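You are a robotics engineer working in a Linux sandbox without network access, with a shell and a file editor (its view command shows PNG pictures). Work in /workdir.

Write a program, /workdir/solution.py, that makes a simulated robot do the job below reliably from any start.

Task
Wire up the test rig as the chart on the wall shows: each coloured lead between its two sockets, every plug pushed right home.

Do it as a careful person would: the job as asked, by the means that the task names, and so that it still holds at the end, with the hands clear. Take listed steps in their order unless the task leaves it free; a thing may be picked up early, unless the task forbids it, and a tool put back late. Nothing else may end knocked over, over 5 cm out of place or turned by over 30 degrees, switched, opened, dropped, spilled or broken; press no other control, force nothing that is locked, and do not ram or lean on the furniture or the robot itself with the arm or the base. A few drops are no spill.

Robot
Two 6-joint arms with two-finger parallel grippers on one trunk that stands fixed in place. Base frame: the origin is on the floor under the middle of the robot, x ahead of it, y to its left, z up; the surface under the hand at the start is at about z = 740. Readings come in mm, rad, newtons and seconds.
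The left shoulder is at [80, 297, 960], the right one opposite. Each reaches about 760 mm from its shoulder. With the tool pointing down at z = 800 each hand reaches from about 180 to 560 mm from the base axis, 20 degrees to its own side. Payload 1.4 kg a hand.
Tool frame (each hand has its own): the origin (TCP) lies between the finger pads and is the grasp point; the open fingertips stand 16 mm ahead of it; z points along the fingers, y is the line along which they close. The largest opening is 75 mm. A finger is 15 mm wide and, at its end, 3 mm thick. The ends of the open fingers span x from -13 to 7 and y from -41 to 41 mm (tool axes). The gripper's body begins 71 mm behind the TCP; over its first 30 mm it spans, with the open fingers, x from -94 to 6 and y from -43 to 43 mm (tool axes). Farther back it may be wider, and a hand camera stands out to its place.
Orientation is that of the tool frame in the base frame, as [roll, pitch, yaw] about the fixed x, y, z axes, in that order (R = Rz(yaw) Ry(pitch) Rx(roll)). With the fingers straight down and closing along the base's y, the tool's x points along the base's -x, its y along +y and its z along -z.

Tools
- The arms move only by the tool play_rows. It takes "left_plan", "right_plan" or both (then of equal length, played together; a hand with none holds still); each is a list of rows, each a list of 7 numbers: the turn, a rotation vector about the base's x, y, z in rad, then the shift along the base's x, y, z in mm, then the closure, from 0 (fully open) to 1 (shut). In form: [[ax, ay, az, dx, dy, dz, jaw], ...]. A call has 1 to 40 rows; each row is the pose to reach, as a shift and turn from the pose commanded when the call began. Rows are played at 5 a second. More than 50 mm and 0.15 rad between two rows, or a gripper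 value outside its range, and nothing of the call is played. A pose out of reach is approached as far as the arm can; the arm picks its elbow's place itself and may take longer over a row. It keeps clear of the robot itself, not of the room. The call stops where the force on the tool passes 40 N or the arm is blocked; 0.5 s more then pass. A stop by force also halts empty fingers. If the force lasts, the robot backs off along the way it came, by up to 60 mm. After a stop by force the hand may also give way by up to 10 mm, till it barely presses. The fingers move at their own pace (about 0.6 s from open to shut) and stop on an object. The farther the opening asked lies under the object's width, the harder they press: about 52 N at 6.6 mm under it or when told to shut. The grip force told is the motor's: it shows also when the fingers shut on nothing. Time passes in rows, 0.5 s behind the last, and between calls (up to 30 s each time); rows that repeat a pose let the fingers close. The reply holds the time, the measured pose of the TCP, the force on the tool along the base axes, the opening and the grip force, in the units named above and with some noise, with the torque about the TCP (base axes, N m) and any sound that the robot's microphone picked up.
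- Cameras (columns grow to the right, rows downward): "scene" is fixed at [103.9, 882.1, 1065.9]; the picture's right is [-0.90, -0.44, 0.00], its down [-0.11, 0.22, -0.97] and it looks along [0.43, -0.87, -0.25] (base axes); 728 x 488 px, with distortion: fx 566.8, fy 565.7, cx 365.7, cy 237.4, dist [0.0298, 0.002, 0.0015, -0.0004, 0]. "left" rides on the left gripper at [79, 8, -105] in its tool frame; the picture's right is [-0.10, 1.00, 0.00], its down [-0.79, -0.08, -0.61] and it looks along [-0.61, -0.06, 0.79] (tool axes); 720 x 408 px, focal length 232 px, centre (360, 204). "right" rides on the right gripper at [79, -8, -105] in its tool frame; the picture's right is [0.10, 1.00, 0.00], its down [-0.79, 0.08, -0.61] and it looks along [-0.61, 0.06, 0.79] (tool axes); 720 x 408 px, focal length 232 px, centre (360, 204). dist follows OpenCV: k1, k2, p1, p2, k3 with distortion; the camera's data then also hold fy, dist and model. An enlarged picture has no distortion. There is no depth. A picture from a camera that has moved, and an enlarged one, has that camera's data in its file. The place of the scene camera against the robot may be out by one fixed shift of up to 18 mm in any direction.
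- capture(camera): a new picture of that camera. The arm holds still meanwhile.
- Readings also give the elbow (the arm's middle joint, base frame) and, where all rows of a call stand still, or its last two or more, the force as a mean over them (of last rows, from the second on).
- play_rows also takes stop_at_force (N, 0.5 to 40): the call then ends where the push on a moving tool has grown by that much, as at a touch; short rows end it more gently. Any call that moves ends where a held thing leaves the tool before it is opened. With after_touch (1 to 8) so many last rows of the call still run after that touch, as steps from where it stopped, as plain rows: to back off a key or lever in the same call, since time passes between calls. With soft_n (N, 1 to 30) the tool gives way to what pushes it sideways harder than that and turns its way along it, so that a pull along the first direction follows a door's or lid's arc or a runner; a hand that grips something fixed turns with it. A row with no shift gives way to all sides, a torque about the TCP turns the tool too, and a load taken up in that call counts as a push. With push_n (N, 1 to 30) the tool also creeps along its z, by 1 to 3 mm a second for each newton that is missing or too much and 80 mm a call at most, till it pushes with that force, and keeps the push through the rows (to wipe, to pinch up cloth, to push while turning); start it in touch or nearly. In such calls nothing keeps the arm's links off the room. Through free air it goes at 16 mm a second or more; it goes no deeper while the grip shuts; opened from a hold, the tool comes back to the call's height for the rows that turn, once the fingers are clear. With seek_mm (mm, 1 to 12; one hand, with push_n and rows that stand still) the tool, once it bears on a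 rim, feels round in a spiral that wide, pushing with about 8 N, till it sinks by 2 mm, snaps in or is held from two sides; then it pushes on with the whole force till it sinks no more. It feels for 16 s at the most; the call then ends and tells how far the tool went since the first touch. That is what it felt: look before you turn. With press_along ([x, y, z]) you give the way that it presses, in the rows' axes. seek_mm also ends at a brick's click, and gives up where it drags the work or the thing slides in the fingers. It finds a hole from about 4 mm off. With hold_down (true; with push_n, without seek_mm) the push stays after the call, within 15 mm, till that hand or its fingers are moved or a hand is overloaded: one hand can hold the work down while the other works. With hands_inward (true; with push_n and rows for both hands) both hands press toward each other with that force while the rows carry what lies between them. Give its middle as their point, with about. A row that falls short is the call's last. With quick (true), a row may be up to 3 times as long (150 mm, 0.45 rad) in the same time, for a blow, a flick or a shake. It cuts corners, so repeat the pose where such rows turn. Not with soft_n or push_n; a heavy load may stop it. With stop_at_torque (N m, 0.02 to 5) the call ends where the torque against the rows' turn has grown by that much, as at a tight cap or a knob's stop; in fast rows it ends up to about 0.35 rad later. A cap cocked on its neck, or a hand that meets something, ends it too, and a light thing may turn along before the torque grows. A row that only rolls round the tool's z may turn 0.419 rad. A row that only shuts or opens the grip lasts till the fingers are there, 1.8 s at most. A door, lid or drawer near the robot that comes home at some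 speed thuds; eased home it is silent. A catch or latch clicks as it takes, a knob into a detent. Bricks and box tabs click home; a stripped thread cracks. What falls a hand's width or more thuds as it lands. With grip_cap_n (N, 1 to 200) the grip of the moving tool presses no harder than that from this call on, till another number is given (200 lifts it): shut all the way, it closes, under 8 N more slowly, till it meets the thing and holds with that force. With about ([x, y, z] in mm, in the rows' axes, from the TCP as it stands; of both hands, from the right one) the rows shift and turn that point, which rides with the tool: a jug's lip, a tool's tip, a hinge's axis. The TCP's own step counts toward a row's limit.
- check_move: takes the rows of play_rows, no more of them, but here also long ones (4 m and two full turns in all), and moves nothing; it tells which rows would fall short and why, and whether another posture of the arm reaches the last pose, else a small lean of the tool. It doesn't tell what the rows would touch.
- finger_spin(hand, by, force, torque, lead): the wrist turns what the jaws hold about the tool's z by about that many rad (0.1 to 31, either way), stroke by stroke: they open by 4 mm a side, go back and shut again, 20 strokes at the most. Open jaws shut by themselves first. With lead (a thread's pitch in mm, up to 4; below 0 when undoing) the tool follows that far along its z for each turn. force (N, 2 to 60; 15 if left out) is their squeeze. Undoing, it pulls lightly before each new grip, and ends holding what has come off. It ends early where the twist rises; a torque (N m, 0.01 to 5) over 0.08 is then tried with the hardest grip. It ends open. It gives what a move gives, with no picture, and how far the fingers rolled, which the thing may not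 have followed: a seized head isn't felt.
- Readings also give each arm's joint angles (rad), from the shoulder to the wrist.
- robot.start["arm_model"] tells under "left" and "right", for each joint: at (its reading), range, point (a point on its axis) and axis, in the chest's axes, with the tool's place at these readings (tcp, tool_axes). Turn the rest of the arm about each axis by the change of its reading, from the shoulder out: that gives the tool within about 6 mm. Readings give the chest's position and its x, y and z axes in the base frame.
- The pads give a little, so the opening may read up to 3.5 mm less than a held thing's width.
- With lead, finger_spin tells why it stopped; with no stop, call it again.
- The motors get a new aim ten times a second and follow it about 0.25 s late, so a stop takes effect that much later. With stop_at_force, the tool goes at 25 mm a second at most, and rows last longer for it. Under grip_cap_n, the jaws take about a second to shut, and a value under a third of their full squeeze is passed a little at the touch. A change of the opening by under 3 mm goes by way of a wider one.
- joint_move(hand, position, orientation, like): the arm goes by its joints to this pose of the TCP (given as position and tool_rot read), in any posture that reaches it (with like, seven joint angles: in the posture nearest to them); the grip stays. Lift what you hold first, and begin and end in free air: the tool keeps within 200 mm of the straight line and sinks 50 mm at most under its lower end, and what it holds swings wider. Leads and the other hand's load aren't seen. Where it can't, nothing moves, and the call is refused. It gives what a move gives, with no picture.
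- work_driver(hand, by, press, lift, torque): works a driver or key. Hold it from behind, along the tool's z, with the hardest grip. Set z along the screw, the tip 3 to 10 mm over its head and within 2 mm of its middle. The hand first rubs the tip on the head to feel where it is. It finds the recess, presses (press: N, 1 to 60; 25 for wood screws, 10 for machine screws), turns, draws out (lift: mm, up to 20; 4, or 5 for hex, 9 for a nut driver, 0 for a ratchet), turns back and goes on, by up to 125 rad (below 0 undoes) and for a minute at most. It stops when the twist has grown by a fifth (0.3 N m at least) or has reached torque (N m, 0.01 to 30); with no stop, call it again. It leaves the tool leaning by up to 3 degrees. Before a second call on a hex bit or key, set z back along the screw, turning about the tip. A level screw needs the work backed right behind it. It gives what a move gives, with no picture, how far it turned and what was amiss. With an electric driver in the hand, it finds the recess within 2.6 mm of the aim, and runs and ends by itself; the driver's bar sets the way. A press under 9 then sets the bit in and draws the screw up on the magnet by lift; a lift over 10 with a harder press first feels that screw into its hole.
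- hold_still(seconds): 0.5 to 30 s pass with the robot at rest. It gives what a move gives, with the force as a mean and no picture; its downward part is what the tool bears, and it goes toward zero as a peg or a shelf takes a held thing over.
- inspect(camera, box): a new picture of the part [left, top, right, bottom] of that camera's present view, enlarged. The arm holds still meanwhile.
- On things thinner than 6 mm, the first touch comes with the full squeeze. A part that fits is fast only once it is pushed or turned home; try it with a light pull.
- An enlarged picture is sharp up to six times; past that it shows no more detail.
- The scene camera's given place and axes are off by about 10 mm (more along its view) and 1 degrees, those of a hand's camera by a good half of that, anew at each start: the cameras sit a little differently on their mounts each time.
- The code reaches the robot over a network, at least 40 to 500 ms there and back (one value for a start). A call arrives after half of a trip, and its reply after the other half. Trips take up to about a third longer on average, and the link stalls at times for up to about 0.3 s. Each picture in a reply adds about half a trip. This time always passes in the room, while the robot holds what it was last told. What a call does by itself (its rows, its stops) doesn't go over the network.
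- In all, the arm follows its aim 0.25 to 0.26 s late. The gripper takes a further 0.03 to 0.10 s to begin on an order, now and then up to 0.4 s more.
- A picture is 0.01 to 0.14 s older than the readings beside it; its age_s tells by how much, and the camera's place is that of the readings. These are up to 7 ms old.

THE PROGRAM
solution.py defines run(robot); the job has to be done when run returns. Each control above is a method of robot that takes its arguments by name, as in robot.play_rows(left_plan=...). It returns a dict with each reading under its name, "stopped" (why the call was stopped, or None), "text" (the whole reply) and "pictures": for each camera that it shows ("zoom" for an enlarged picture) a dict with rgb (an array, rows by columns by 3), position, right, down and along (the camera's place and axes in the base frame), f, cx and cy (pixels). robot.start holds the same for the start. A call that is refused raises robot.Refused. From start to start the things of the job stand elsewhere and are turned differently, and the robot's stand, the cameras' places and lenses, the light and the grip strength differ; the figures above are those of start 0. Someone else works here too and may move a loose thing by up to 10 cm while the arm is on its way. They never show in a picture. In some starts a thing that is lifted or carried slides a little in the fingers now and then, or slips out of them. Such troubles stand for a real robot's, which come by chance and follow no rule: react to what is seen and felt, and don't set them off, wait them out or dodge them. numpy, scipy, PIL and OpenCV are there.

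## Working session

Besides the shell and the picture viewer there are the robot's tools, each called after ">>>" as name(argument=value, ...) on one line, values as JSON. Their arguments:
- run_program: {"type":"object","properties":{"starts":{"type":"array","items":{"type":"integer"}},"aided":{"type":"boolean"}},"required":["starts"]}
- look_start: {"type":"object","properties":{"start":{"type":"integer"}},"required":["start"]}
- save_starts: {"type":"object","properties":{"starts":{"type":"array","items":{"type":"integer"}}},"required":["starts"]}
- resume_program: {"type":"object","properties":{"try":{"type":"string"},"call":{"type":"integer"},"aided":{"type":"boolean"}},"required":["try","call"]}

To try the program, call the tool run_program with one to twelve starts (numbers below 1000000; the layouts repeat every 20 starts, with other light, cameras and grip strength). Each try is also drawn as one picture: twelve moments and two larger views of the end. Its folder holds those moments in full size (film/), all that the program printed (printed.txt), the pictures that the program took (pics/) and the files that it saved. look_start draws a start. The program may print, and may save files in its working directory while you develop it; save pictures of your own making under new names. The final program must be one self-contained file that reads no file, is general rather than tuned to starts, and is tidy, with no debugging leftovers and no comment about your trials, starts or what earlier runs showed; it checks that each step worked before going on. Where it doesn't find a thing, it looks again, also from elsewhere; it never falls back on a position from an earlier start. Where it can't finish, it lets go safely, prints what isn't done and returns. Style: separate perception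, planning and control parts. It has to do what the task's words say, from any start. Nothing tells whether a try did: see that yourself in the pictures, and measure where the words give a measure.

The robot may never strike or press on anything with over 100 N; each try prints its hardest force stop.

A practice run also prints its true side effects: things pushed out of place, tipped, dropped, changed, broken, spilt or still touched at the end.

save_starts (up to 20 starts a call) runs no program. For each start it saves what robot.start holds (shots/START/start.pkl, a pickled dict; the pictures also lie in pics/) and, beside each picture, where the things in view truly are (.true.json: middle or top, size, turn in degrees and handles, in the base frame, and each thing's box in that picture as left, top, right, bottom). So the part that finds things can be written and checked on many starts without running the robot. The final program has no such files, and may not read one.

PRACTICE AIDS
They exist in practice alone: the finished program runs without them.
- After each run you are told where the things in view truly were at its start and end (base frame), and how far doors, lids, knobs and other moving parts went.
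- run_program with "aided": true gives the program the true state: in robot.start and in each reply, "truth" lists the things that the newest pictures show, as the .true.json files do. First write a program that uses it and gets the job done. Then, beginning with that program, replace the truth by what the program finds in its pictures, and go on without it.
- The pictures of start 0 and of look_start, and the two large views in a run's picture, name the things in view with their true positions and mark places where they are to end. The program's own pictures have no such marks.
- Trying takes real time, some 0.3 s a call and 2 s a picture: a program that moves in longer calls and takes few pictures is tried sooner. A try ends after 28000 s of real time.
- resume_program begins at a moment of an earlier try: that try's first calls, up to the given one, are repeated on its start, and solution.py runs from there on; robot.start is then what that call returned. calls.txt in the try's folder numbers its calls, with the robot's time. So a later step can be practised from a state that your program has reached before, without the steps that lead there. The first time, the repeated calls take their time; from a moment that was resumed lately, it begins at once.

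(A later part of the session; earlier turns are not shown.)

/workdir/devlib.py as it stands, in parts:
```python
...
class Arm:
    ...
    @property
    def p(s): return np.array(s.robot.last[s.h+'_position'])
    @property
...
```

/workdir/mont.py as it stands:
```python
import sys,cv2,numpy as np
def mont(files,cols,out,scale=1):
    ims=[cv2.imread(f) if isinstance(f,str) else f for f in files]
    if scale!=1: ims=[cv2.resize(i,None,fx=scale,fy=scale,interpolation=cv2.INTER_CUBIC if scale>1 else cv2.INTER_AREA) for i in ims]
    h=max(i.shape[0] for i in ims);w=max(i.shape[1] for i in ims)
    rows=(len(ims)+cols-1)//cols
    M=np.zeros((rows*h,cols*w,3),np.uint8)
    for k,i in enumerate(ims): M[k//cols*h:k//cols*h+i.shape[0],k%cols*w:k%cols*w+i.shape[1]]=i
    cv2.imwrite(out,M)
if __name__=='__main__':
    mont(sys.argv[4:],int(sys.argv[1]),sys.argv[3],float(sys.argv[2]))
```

View /workdir/v/a.png

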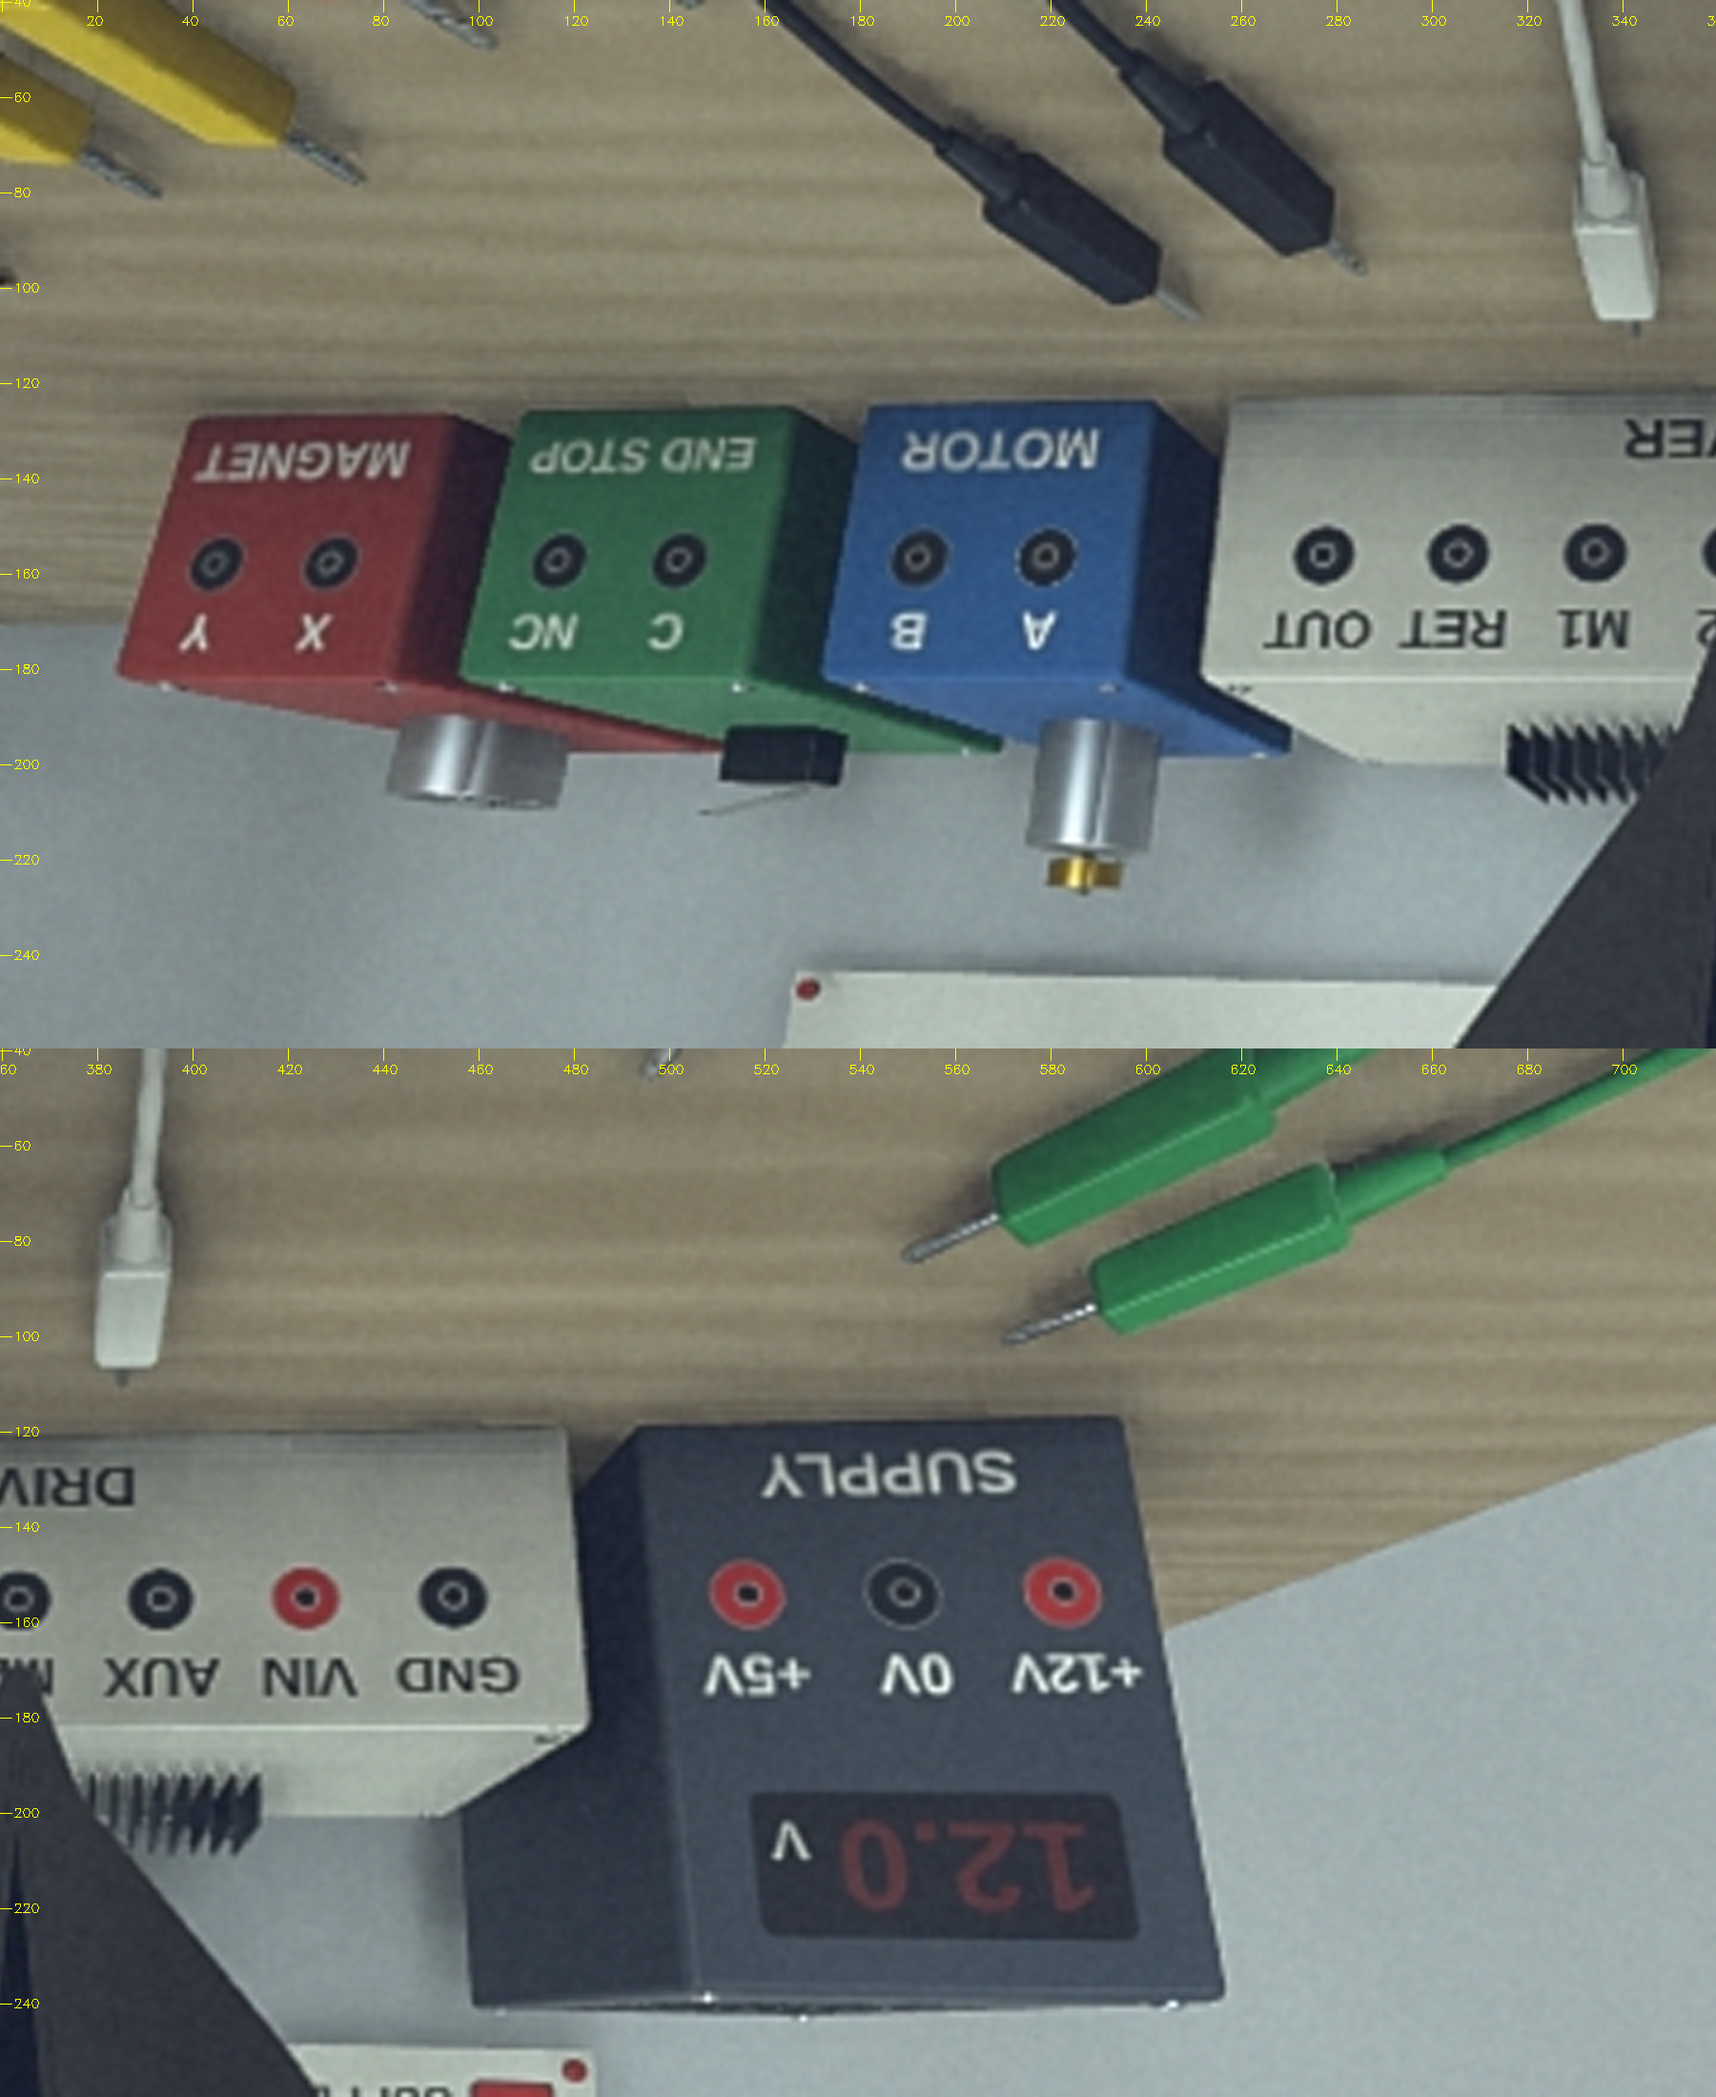

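```bash
cd /workdir; rm v/a.png; python3 mont.py 3 0.85 v/a.png runs/004_start{1,2,3,4,9,12,17,18}/pics/002_left.png runs/004_start12/pics/{003_right,015_left,016_right,020_zoom}.png
```

```text
[ WARN:0@0.118] global loadsave.cpp:275 findDecoder imread_('runs/004_start12/pics/015_left.png'): can't open/read file: check file path/integrity
[ WARN:0@0.118] global loadsave.cpp:275 findDecoder imread_('runs/004_start12/pics/016_right.png'): can't open/read file: check file path/integrity
Traceback (most recent call last):
  File "/workdir/mont.py", line 11, in <module>
    mont(sys.argv[4:],int(sys.argv[1]),sys.argv[3],float(sys.argv[2]))
    ~~~~^^^^^^^^^^^^^^^^^^^^^^^^^^^^^^^^^^^^^^^^^^^^^^^^^^^^^^^^^^^^^^
  File "/workdir/mont.py", line 4, in mont
    if scale!=1: ims=[cv2.resize(i,None,fx=scale,fy=scale,interpolation=cv2.INTER_CUBIC if scale>1 else cv2.INTER_AREA) for i in ims]
                      ~~~~~~~~~~^^^^^^^^^^^^^^^^^^^^^^^^^^^^^^^^^^^^^^^^^^^^^^^^^^^^^^^^^^^^^^^^^^^^^^^^^^^^^^^^^^^^^^^
cv2.error: OpenCV(4.12.0) /io/opencv/modules/imgproc/src/resize.cpp:4208: error: (-215:Assertion failed) !ssize.empty() in function 'resize'
```

View /workdir/v/a.png

```text
The path /workdir/v/a.png does not exist. Please provide a valid path.
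```

```bash
cd /workdir; ls runs/004_start12/pics | grep png | tr '\n' ' '; cat > data.py <<'E'
import pickle,glob,cv2,os,numpy as np
def load(run):
    """log entries, with rgb restored"""
    log=pickle.load(open(run+'/log.pkl','rb'))
    files=sorted(glob.glob(run+'/pics/*.png'),key=lambda f:int(os.path.basename(f).split('_')[0]))
    k=3;last={};out=[]
    for e in log:
        last={**last,**{a:b for a,b in e['r'].items() if a!='pictures'}};e['last']=last
        for c,p in e['r']['pictures'].items():
            if e['n']==0: f=f'{run}/pics/000_{c}.png'
            else: f=files[k];k+=1;assert c in f,(c,f)
            p['file']=f;p['cam']=e['kw'].get('camera',c);p['n']=e['n'];p['last']=last;p['kind']=c;out.append(p)
    return log,out
def rgb(p):
    p['rgb']=cv2.imread(p['file'])[:,:,::-1].copy();return p
E
python3 - <<'E'
from data import *;from mont import mont
F=[load(f'runs/004_start{s}')[1][3]['file'] for s in (1,2,3,4,9,12,17,18)]
P=load('runs/004_start12')[1]
mont(F+[P[i]['file'] for i in (4,11,12,15)],3,'v/a.png',.85)
E
```

```text
000_left.png 000_right.png 000_scene.png 002_left.png 003_right.png 004_zoom.png 005_zoom.png 007_left.png 008_right.png 011_left.png 012_right.png 014_left.png 015_right.png 018_left.png 019_right.png 020_zoom.png 
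```

View /workdir/v/a.png

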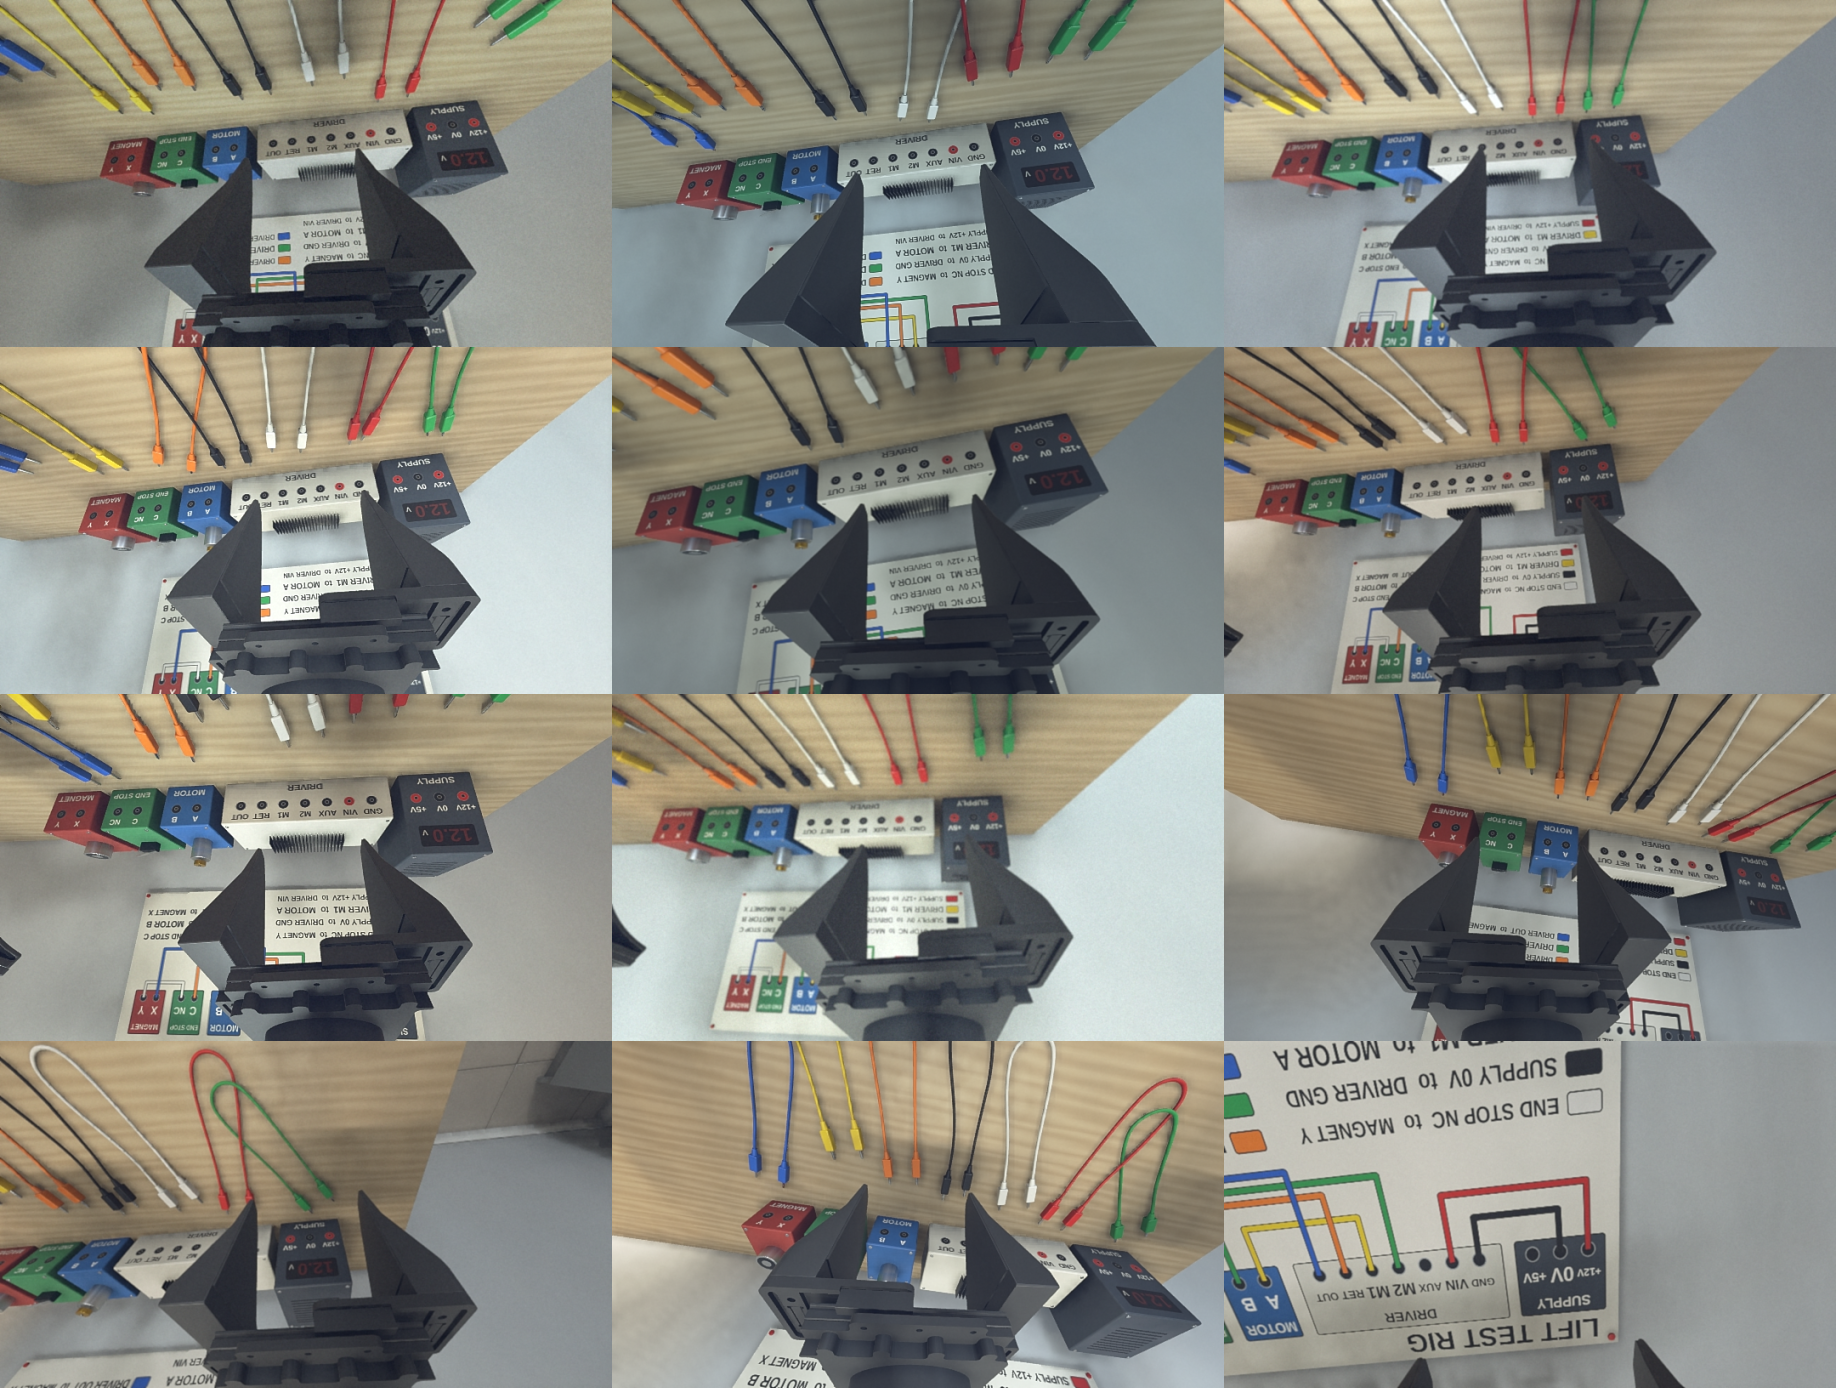

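```bash
cd /workdir; mkdir -p src; cat > src/a_base.py <<'E'
"""Wire up the test rig as the chart on the wall shows.

Lengths are in mm. Unless a name says otherwise, places are in the rig frame: its origin lies on
the bench under the driver's middle socket, x points into the boxes, y to the left and z up.
"""
import itertools
from dataclasses import dataclass, field

import cv2
import numpy as np
from scipy import ndimage
from scipy.optimize import least_squares
from scipy.spatial.transform import Rotation

# ----------------------------------------------------------------------------------------------
# The shapes of things
# ----------------------------------------------------------------------------------------------

# name: (middle y, width, height, sockets from left to right)
BOXES = {
    "SUPPLY": (190.0, 100.0, 126.0, ("+12V", "0V", "+5V")),
    "DRIVER": (0.0, 246.0, 70.0, ("GND", "VIN", "AUX", "M2", "M1", "RET", "OUT")),
    "MOTOR": (-180.0, 74.0, 70.0, ("A", "B")),
    "END STOP": (-274.0, 74.0, 70.0, ("C", "NC")),
    "MAGNET": (-368.0, 74.0, 70.0, ("X", "Y")),
}
SOCKET_PITCH, SOCKET_HEIGHT, RING_RADIUS = 32.0, 40.0, 7.0
SOCKET_NAMES = [f"{box} {label}" for box, spec in BOXES.items() for label in spec[3]]
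SOCKETS = np.array([[0.0, middle + SOCKET_PITCH * ((len(labels) - 1) / 2 - i), SOCKET_HEIGHT]
                    for middle, _, _, labels in BOXES.values() for i in range(len(labels))])
BENCH_Z = 740.0                                  # in the base frame
X, Y, Z = np.eye(3)


class Trouble(Exception):
    """A step did not work."""


# ----------------------------------------------------------------------------------------------
# Geometry
# ----------------------------------------------------------------------------------------------

def pose(rotation=np.eye(3), position=(0, 0, 0)):
    matrix = np.eye(4)
    matrix[:3, :3], matrix[:3, 3] = rotation, position
    return matrix


def turn(vector):
    return cv2.Rodrigues(np.asarray(vector, float))[0]


def turn_vector(rotation):
    return Rotation.from_matrix(rotation).as_rotvec()


def inverse(matrix):
    return pose(matrix[:3, :3].T, -matrix[:3, :3].T @ matrix[:3, 3])


def apply(matrix, points):
    return np.asarray(points, float) @ matrix[:3, :3].T + matrix[:3, 3]


def nudged(matrix, step):
    """The pose shifted by step[:3] and turned about its own origin by step[3:]."""
    return pose(turn(step[3:]) @ matrix[:3, :3], matrix[:3, 3] + step[:3])


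def difference(goal, start):
    """The step for which nudged(start, step) is goal."""
    return np.r_[goal[:3, 3] - start[:3, 3], turn_vector(goal[:3, :3] @ start[:3, :3].T)]


def unit(vector):
    return vector / np.maximum(np.linalg.norm(vector, axis=-1, keepdims=True), 1e-9)


def heading(yaw):
    return np.array([np.cos(yaw), np.sin(yaw), 0.0])


def wrap(angle):
    return (angle + np.pi) % (2 * np.pi) - np.pi


E
cat > src/b_rig.py <<'E'
# ----------------------------------------------------------------------------------------------
# Perception: pictures and the rig
# ----------------------------------------------------------------------------------------------

@dataclass
class Sheet:
    """A flat grid of sample points: rows run along `down`, columns along `across`."""
    origin: np.ndarray
    down: np.ndarray
    across: np.ndarray
    shape: tuple

    def point(self, row, column):
        return self.origin + np.multiply.outer(row, self.down) + np.multiply.outer(column, self.across)

    def cell(self, points):
        offset = np.asarray(points) - self.origin
        return np.stack([offset @ axis / (axis @ axis) for axis in (self.down, self.across)], -1)


def front_sheet(left, right, top, bottom, step, x=0.0):
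    """Part of an upright plane, as seen from the robot."""
    shape = round((top - bottom) / step) + 1, round((left - right) / step) + 1
    return Sheet(np.array([x, left, top]), -step * Z, -step * Y, shape)


class View:
    """A picture together with the pose of its camera."""

    def __init__(self, picture, camera):
        self.rgb = np.asarray(picture["rgb"], np.float32)
        self.lens = np.array([[picture["f"], 0, picture["cx"] - 0.5],
                              [0, picture["f"], picture["cy"] - 0.5], [0, 0, 1]])
        self.camera = camera
        self.hidden = np.zeros(self.rgb.shape[:2], bool)

    @property
    def eye(self):
        return self.camera[:3, 3]

    def project(self, points, camera=None):
        camera = self.camera if camera is None else camera
        local = (np.asarray(points, float) - camera[:3, 3]) @ camera[:3, :3] @ self.lens.T
        return local[..., :2] / np.maximum(local[..., 2:], 1e-3)

    def ray(self, pixels):
        pixels = np.asarray(pixels, float)
        flat = (pixels - self.lens[:2, 2]) / self.lens[0, 0]
        return np.concatenate([flat, np.ones_like(flat[..., :1])], -1) @ self.camera[:3, :3].T

    def hit(self, pixels, axis, level):
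        """Where the pixels' rays meet the plane on which that coordinate has that level."""
        ray = self.ray(pixels)
        return self.eye + ray * ((level - self.eye[axis]) / ray[..., axis])[..., None]

    def sample(self, pixels, image=None):
        """The colours at these pixels; NaN where the picture does not show them."""
        image = self.rgb if image is None else image
        spots = np.clip(pixels, -9, 9999).astype(np.float32).reshape(-1, pixels.shape[-2], 2)
        values = cv2.remap(image, spots, None, cv2.INTER_LINEAR, borderMode=cv2.BORDER_REPLICATE)
        blind = cv2.remap(self.hidden.astype(np.uint8), spots, None, cv2.INTER_NEAREST, borderValue=1)
        values[blind > 0] = np.nan
        return values.reshape(pixels.shape[:-1] + image.shape[2:])

    def flatten(self, sheet):
        """The picture as it lies on a sheet."""
        return self.sample(self.project(sheet.point(*np.indices(sheet.shape))))


def peak(scores):
    """The place of the highest score, finer than a cell, and that score."""
    place = np.array(np.unravel_index(np.argmax(scores), scores.shape))
    best, fine = scores[tuple(place)], place.astype(float)
    for axis, step in enumerate(np.eye(scores.ndim, dtype=int)):
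        if not 0 < place[axis] < scores.shape[axis] - 1:
            return fine, -1.0
        before, after = scores[tuple(place - step)], scores[tuple(place + step)]
        fine[axis] += 0.5 * (before - after) / min(before + after - 2 * best, -1e-9)
    return fine, float(best)


@dataclass
class Marks:
    """Known points and where a picture shows them. Each counts along its `ways` (pixel axes)."""
    points: np.ndarray
    pixels: np.ndarray
    ways: np.ndarray

    @classmethod
    def spots(cls, points, pixels, spread):
        points, pixels = np.reshape(points, (-1, 3)), np.reshape(pixels, (-1, 2))
        return cls(points.repeat(2, 0), pixels.repeat(2, 0), np.tile(np.eye(2), (len(points), 1)) / spread)

    def __add__(self, other):
        return Marks(*(np.concatenate(pair) for pair in zip(vars(self).values(), vars(other).values())))

    def misses(self, view, camera=None):
        return ((view.project(self.points, camera) - self.pixels) * self.ways).sum(1)


def robust(misses):
    """Misses rescaled so that far-off ones count little in a least-squares fit."""
    return np.sign(misses) * np.sqrt(4 * np.log1p(misses ** 2 / 4))


def fit_camera(view, marks, expected, shift_spread, turn_spread):
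    """Move the view's camera so that the marks fit, while it stays near the expected pose."""
    spread = np.repeat([shift_spread, turn_spread], 3)

    def misses(step):
        return np.r_[robust(marks.misses(view, nudged(expected, step * spread))), step]

    found = least_squares(misses, difference(view.camera, expected) / spread, method="lm", max_nfev=200)
    view.camera = nudged(expected, found.x * spread)


def find_socket_row(view):
    """Find the row of sockets in a picture whose camera pose is known only in the base frame.

    Returns the marks of the sockets seen, or None.
    """
    light = np.log(view.rgb.max(2) + 15)
    dark = cv2.GaussianBlur(light, (0, 0), 5.5) - cv2.GaussianBlur(light, (0, 0), 2.8)
    rows, columns = np.nonzero((dark == cv2.dilate(dark, np.ones((7, 7)))) & (dark > 0.03) & ~view.hidden)
    blobs = np.c_[columns, rows].astype(float)
    level = view.hit(blobs, 0, 540.0)[:, 2] - BENCH_Z
    blobs = blobs[(view.ray(blobs)[:, 0] > 0) & (level > -80) & (level < 150)]
    if len(blobs) < 8:
        return None
    empty = np.ones(light.shape, np.uint8)
    empty[blobs[:, 1].astype(int), blobs[:, 0].astype(int)] = 0
    nearness = np.exp(-cv2.distanceTransform(empty, cv2.DIST_L2, 5) ** 2 / 12)
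    smooth = np.log(cv2.GaussianBlur(view.rgb, (0, 0), 1.5) + 10)
    leading = [np.clip(smooth[..., c] - np.delete(smooth, c, 2).max(2), -0.2, 0.2) * 10 for c in (2, 1, 0)]
    places = np.r_[SOCKETS[:, 1], [BOXES[box][0] for box in ("MOTOR", "END STOP", "MAGNET")]]
    first, second = (blobs[i.ravel()] for i in np.indices((len(blobs),) * 2))
    gap = first - second
    likely = (gap[:, 0] > 100) & (np.abs(gap[:, 1]) < 0.45 * gap[:, 0])
    first, second = first[likely], second[likely]
    if not len(first):
        return None
    best, found = 0.0, None
    for (i, j), depth_ratio in itertools.product([(3, 14), (5, 15), (6, 13), (9, 14), (3, 10)],
                                                 np.linspace(-0.4, 0.4, 17)):
        share = (places - places[j]) / (places[i] - places[j])
        share = share * (1 + depth_ratio) / (1 + depth_ratio * share)
        pixels = second[:, None] + share[:, None] * (first - second)[:, None]
        u, v = (np.clip(np.rint(pixels[..., k]).astype(int), 0, light.shape[1 - k] - 1) for k in (0, 1))
        score = nearness[v[:, :16], u[:, :16]].sum(1) + sum(leading[k][v[:, 16 + k], u[:, 16 + k]] for k in range(3))
        if score.max() > best:
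            best, found = score.max(), pixels[score.argmax(), :16]
    if best < 10:
        return None
    distance = np.linalg.norm(found[:, None] - blobs, axis=2)
    seen = distance.min(1) < 4
    return Marks.spots(SOCKETS[seen], blobs[distance.argmin(1)[seen]], 1.0)


def ring_marks(view, reach=4.0, step=0.25):
    """The middles of the sockets' rings."""
    size = round((RING_RADIUS + 2) / step)
    radius = np.hypot(*(np.indices((2 * size + 1,) * 2) - size)) * step
    outside = (radius > RING_RADIUS) * (radius < RING_RADIUS + 2)
    inside = (radius < RING_RADIUS) * (radius > RING_RADIUS - 2)
    kernel = (outside / outside.sum() - inside / inside.sum()).astype(np.float32)
    half = size * step + reach
    points, pixels = [], []
    for socket in SOCKETS:
        sheet = front_sheet(socket[1] + half, socket[1] - half, socket[2] + half, socket[2] - half, step)
        patch = view.flatten(sheet)
        if np.isnan(patch).any():
            continue
        contrast = np.linalg.norm([cv2.matchTemplate(patch[..., c].copy(), kernel, cv2.TM_CCORR) for c in range(3)],
                                  axis=0)
        place, score = peak(contrast)
        if score > 0.15 * patch.mean():
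            points.append(socket)
            pixels.append(view.project(sheet.point(*(place + size))))
    return Marks.spots(points, pixels, 0.15 * np.sqrt(view.lens[0, 0] / 232))


def edge_marks(view, reach=3.0, step=0.25):
    """Points on the outlines of the boxes' fronts."""
    points, normals = [], []
    for middle, width, height, _ in BOXES.values():
        for side in (-1, 1):
            for z in np.arange(8, height - 5, 9):
                points.append([0, middle + side * width / 2, z])
                normals.append(Y)
        for y in np.arange(8, width - 5, 15):
            points += [[0, middle - width / 2 + y, 0], [0, middle - width / 2 + y, height]]
            normals += [Z, Z]
    points, normals = np.array(points, float), np.array(normals)
    offsets = np.arange(-reach, reach + step, step)
    along = np.cross(normals, X)
    profiles = sum(view.sample(view.project((points + shift * along)[:, None] + offsets[:, None] * normals[:, None]))
                   for shift in (-2, -1, 0, 1, 2))
    slopes = np.linalg.norm(ndimage.gaussian_filter1d(np.log(profiles / 5 + 20), 2, axis=1, order=1), axis=2)
    keep, found = [], []
    for i, slope in enumerate(slopes):
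        if np.isfinite(slope).all():
            place, score = peak(slope)
            if score > 0.01:
                keep.append(i)
                found.append(points[i] + normals[i] * (place[0] * step - reach))
    points, found = points[keep], np.reshape(found, (-1, 3))
    tangent = unit(view.project(points + along[keep]) - view.project(points))
    return Marks(points, view.project(found), tangent[:, ::-1] * [1, -1] / (0.8 * view.lens[0, 0] / 232))


E
cat > build.sh <<'E'
#!/bin/sh
cd /workdir; cat src/[a-z]_*.py > main.py
E
chmod +x build.sh; ./build.sh; cat > t1.py <<'E'
from main import *
from data import *
from mont import mont
import sys,pickle,time
np.set_printoptions(precision=2,suppress=True,linewidth=200)
def readcam(p): return pose(np.array([p['right'],p['down'],p['along']]).T,p['position'])
def ortho(T):
    T=T.copy();T[:3,:3]=Rotation.from_matrix(T[:3,:3]).as_matrix();return T
def first(p):
    c=ortho(readcam(p));v=View(rgb(p),c);m=find_socket_row(v)
    if m is None: return None
    mid=v.hit(m.pixels,2,BENCH_Z+40);
    off=np.r_[540,np.median(v.hit(m.pixels,0,540)[:,1]-m.points[:,1]),BENCH_Z]
    e=pose(position=-off)@c;v.camera=e
    big=Marks(m.points,m.pixels,m.ways*.1);fit_camera(v,big,e,50,.07);fit_camera(v,m,e,50,.07)
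    for reach in (5,3,3):
        mk=ring_marks(v)+edge_marks(v,reach);fit_camera(v,mk,e,50,.07)
    return v
if __name__=='__main__':
  ims=[];out={}
  for s in (1,2,3,4,5,9,10,12,17,18):
    P=load(f'runs/004_start{s}')[1]
    for i in (3,4):
        t=time.time();v=first(P[i])
        if v is None: print(s,i,'none');continue
        r=ring_marks(v);e=edge_marks(v)
        B=ortho(readcam(P[i]))@inverse(v.camera)
        print(s,i,round(time.time()-t,1),len(r.points)//2,len(e.points),np.std(r.misses(v)).round(2),np.median(abs(e.misses(v))).round(2),B[:3,3],np.degrees(turn_vector(B[:3,:3])))
        sh=front_sheet(260,-420,135,-10,.75);im=np.nan_to_num(v.flatten(sh)).astype(np.uint8)[:,:,::-1].copy()
        for q in v.hit(e.pixels,0,0): cv2.circle(im,tuple(np.rint(sh.cell(q)[::-1]).astype(int)),1,(0,255,255),-1)
        for q in SOCKETS: cv2.circle(im,tuple(np.rint(sh.cell(q)[::-1]).astype(int)),1,(0,255,0),-1)
        ims.append(im)
        out[s,i]=(v.hit(r.pixels,0,0)[::2],r.points[::2],v.hit(e.pixels,0,0),e.points)
  mont(ims[:12],2,'v/a.png')
  R=np.concatenate([np.c_[o[1],o[0]-o[1]] for o in out.values()])
  for y in SOCKETS[:,1]: 
    k=R[:,1]==y
    if k.any(): print(y,k.sum(),R[k,4:].mean(0),R[k,4:].std(0))
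  E=np.concatenate([np.c_[o[3],o[2]-o[3]] for o in out.values()])
  for b,(m,w,h,_) in BOXES.items():
    ins=abs(E[:,1]-m)<w/2-1
    print(b,[ (np.median(E[k,c]).round(2),E[k,c].std().round(2)) for k,c in [(E[:,1]==m+w/2,4),(E[:,1]==m-w/2,4),(ins&(E[:,2]==0),5),(ins&(E[:,2]==h),5)]])
E
python3 t1.py | sed 's/np.float64//g'
```

```text
1 3 0.5 16 156 0.64 0.88 [552.81 226.68 757.66] [-0.87 -2.86  0.25]
1 4 0.5 14 132 0.29 0.76 [550.74 251.27 762.22] [ 1.29 -2.31  0.72]
2 3 0.6 16 156 0.54 0.66 [541.71 179.17 775.87] [-2.67 -3.23  1.2 ]
2 4 0.5 16 154 0.38 0.66 [549.85 178.24 736.43] [ 0.89  2.56 -1.44]
3 3 0.5 16 148 1.39 0.99 [553.21 137.09 752.81] [-0.29 -3.3  -1.1 ]
3 4 0.5 16 151 0.48 0.56 [553.43 149.31 754.82] [ 1.56 -1.42  0.33]
4 3 0.6 16 153 0.49 0.58 [560.24 181.57 761.81] [-1.79 -4.77  0.36]
4 4 0.6 16 156 0.36 0.48 [554.2  194.7  761.94] [ 2.71  0.11 -0.82]
5 3 0.5 16 153 0.57 0.96 [543.76  82.06 723.53] [-0.42  1.93 -1.47]
5 4 0.7 16 149 0.61 0.54 [548.76 104.41 784.47] [ 3.01 -4.39 -1.76]
9 3 0.6 16 154 0.66 0.84 [502.25 169.17 758.74] [-5.27 -3.28  1.13]
9 4 0.5 13 127 0.37 0.66 [485.21 182.   740.66] [-0.33  0.05  1.14]
10 3 0.5 16 150 0.41 0.73 [540.46  79.19 748.46] [-2.   -1.22 -1.93]
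10 4 0.6 16 156 0.46 0.63 [537.54  97.73 756.25] [ 1.17 -0.62  2.08]
12 3 0.5 16 153 0.5 0.9 [547.56  88.35 736.39] [-0.62  0.66  0.25]
12 4 0.6 16 154 0.52 0.65 [552.   109.26 766.57] [ 4.17 -2.11  0.46]
17 3 0.6 16 154 0.7 0.79 [506.25 194.9  733.85] [ 2.22 -0.15 -1.78]
17 4 0.6 14 128 0.36 0.77 [514.53 202.59 773.12] [ 3.54 -3.02 -2.65]
18 3 0.6 16 146 0.56 0.91 [549.14  96.51 720.34] [ 3.23  0.11 -1.25]
18 4 0.8 16 154 0.46 0.68 [559.51  99.23 763.46] [ 3.9  -0.93 -1.25]
222.0 17 [0.05 0.14] [0.08 0.1 ]
190.0 17 [ 0.11 -0.06] [0.13 0.1 ]
158.0 19 [0.17 0.05] [0.32 0.24]
96.0 20 [0.06 0.05] [0.05 0.07]
64.0 20 [0.06 0.06] [0.04 0.06]
32.0 20 [0.06 0.05] [0.05 0.1 ]
0.0 20 [0.04 0.05] [0.04 0.07]
-32.0 20 [0.03 0.08] [0.05 0.08]
-64.0 20 [-0.02  0.06] [0.04 0.08]
-96.0 20 [0.   0.05] [0.07 0.09]
-164.0 20 [-0.03  0.05] [0.1  0.11]
-196.0 20 [-0.08  0.03] [0.08 0.08]
-258.0 20 [-0.1   0.06] [0.11 0.1 ]
-290.0 20 [-0.11  0.07] [0.1  0.07]
-352.0 20 [-0.15  0.05] [0.13 0.09]
-384.0 20 [-0.23  0.07] [0.15 0.1 ]
SUPPLY [((-0.24), (0.55)), ((-1.97), (0.75)), ((-0.34), (0.39)), ((-1.4), (1.29))]
DRIVER [((0.45), (0.56)), ((-1.1), (0.77)), ((-0.58), (1.07)), ((-1.61), (1.34))]
MOTOR [((0.78), (0.9)), ((-0.23), (0.71)), ((-0.09), (0.41)), ((-1.6), (1.07))]
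END STOP [((1.2), (0.81)), ((-0.03), (0.84)), ((-0.38), (0.38)), ((-1.38), (1.31))]
MAGNET [((1.81), (0.72)), ((0.73), (0.73)), ((-0.18), (0.41)), ((-1.15), (1.28))]
```

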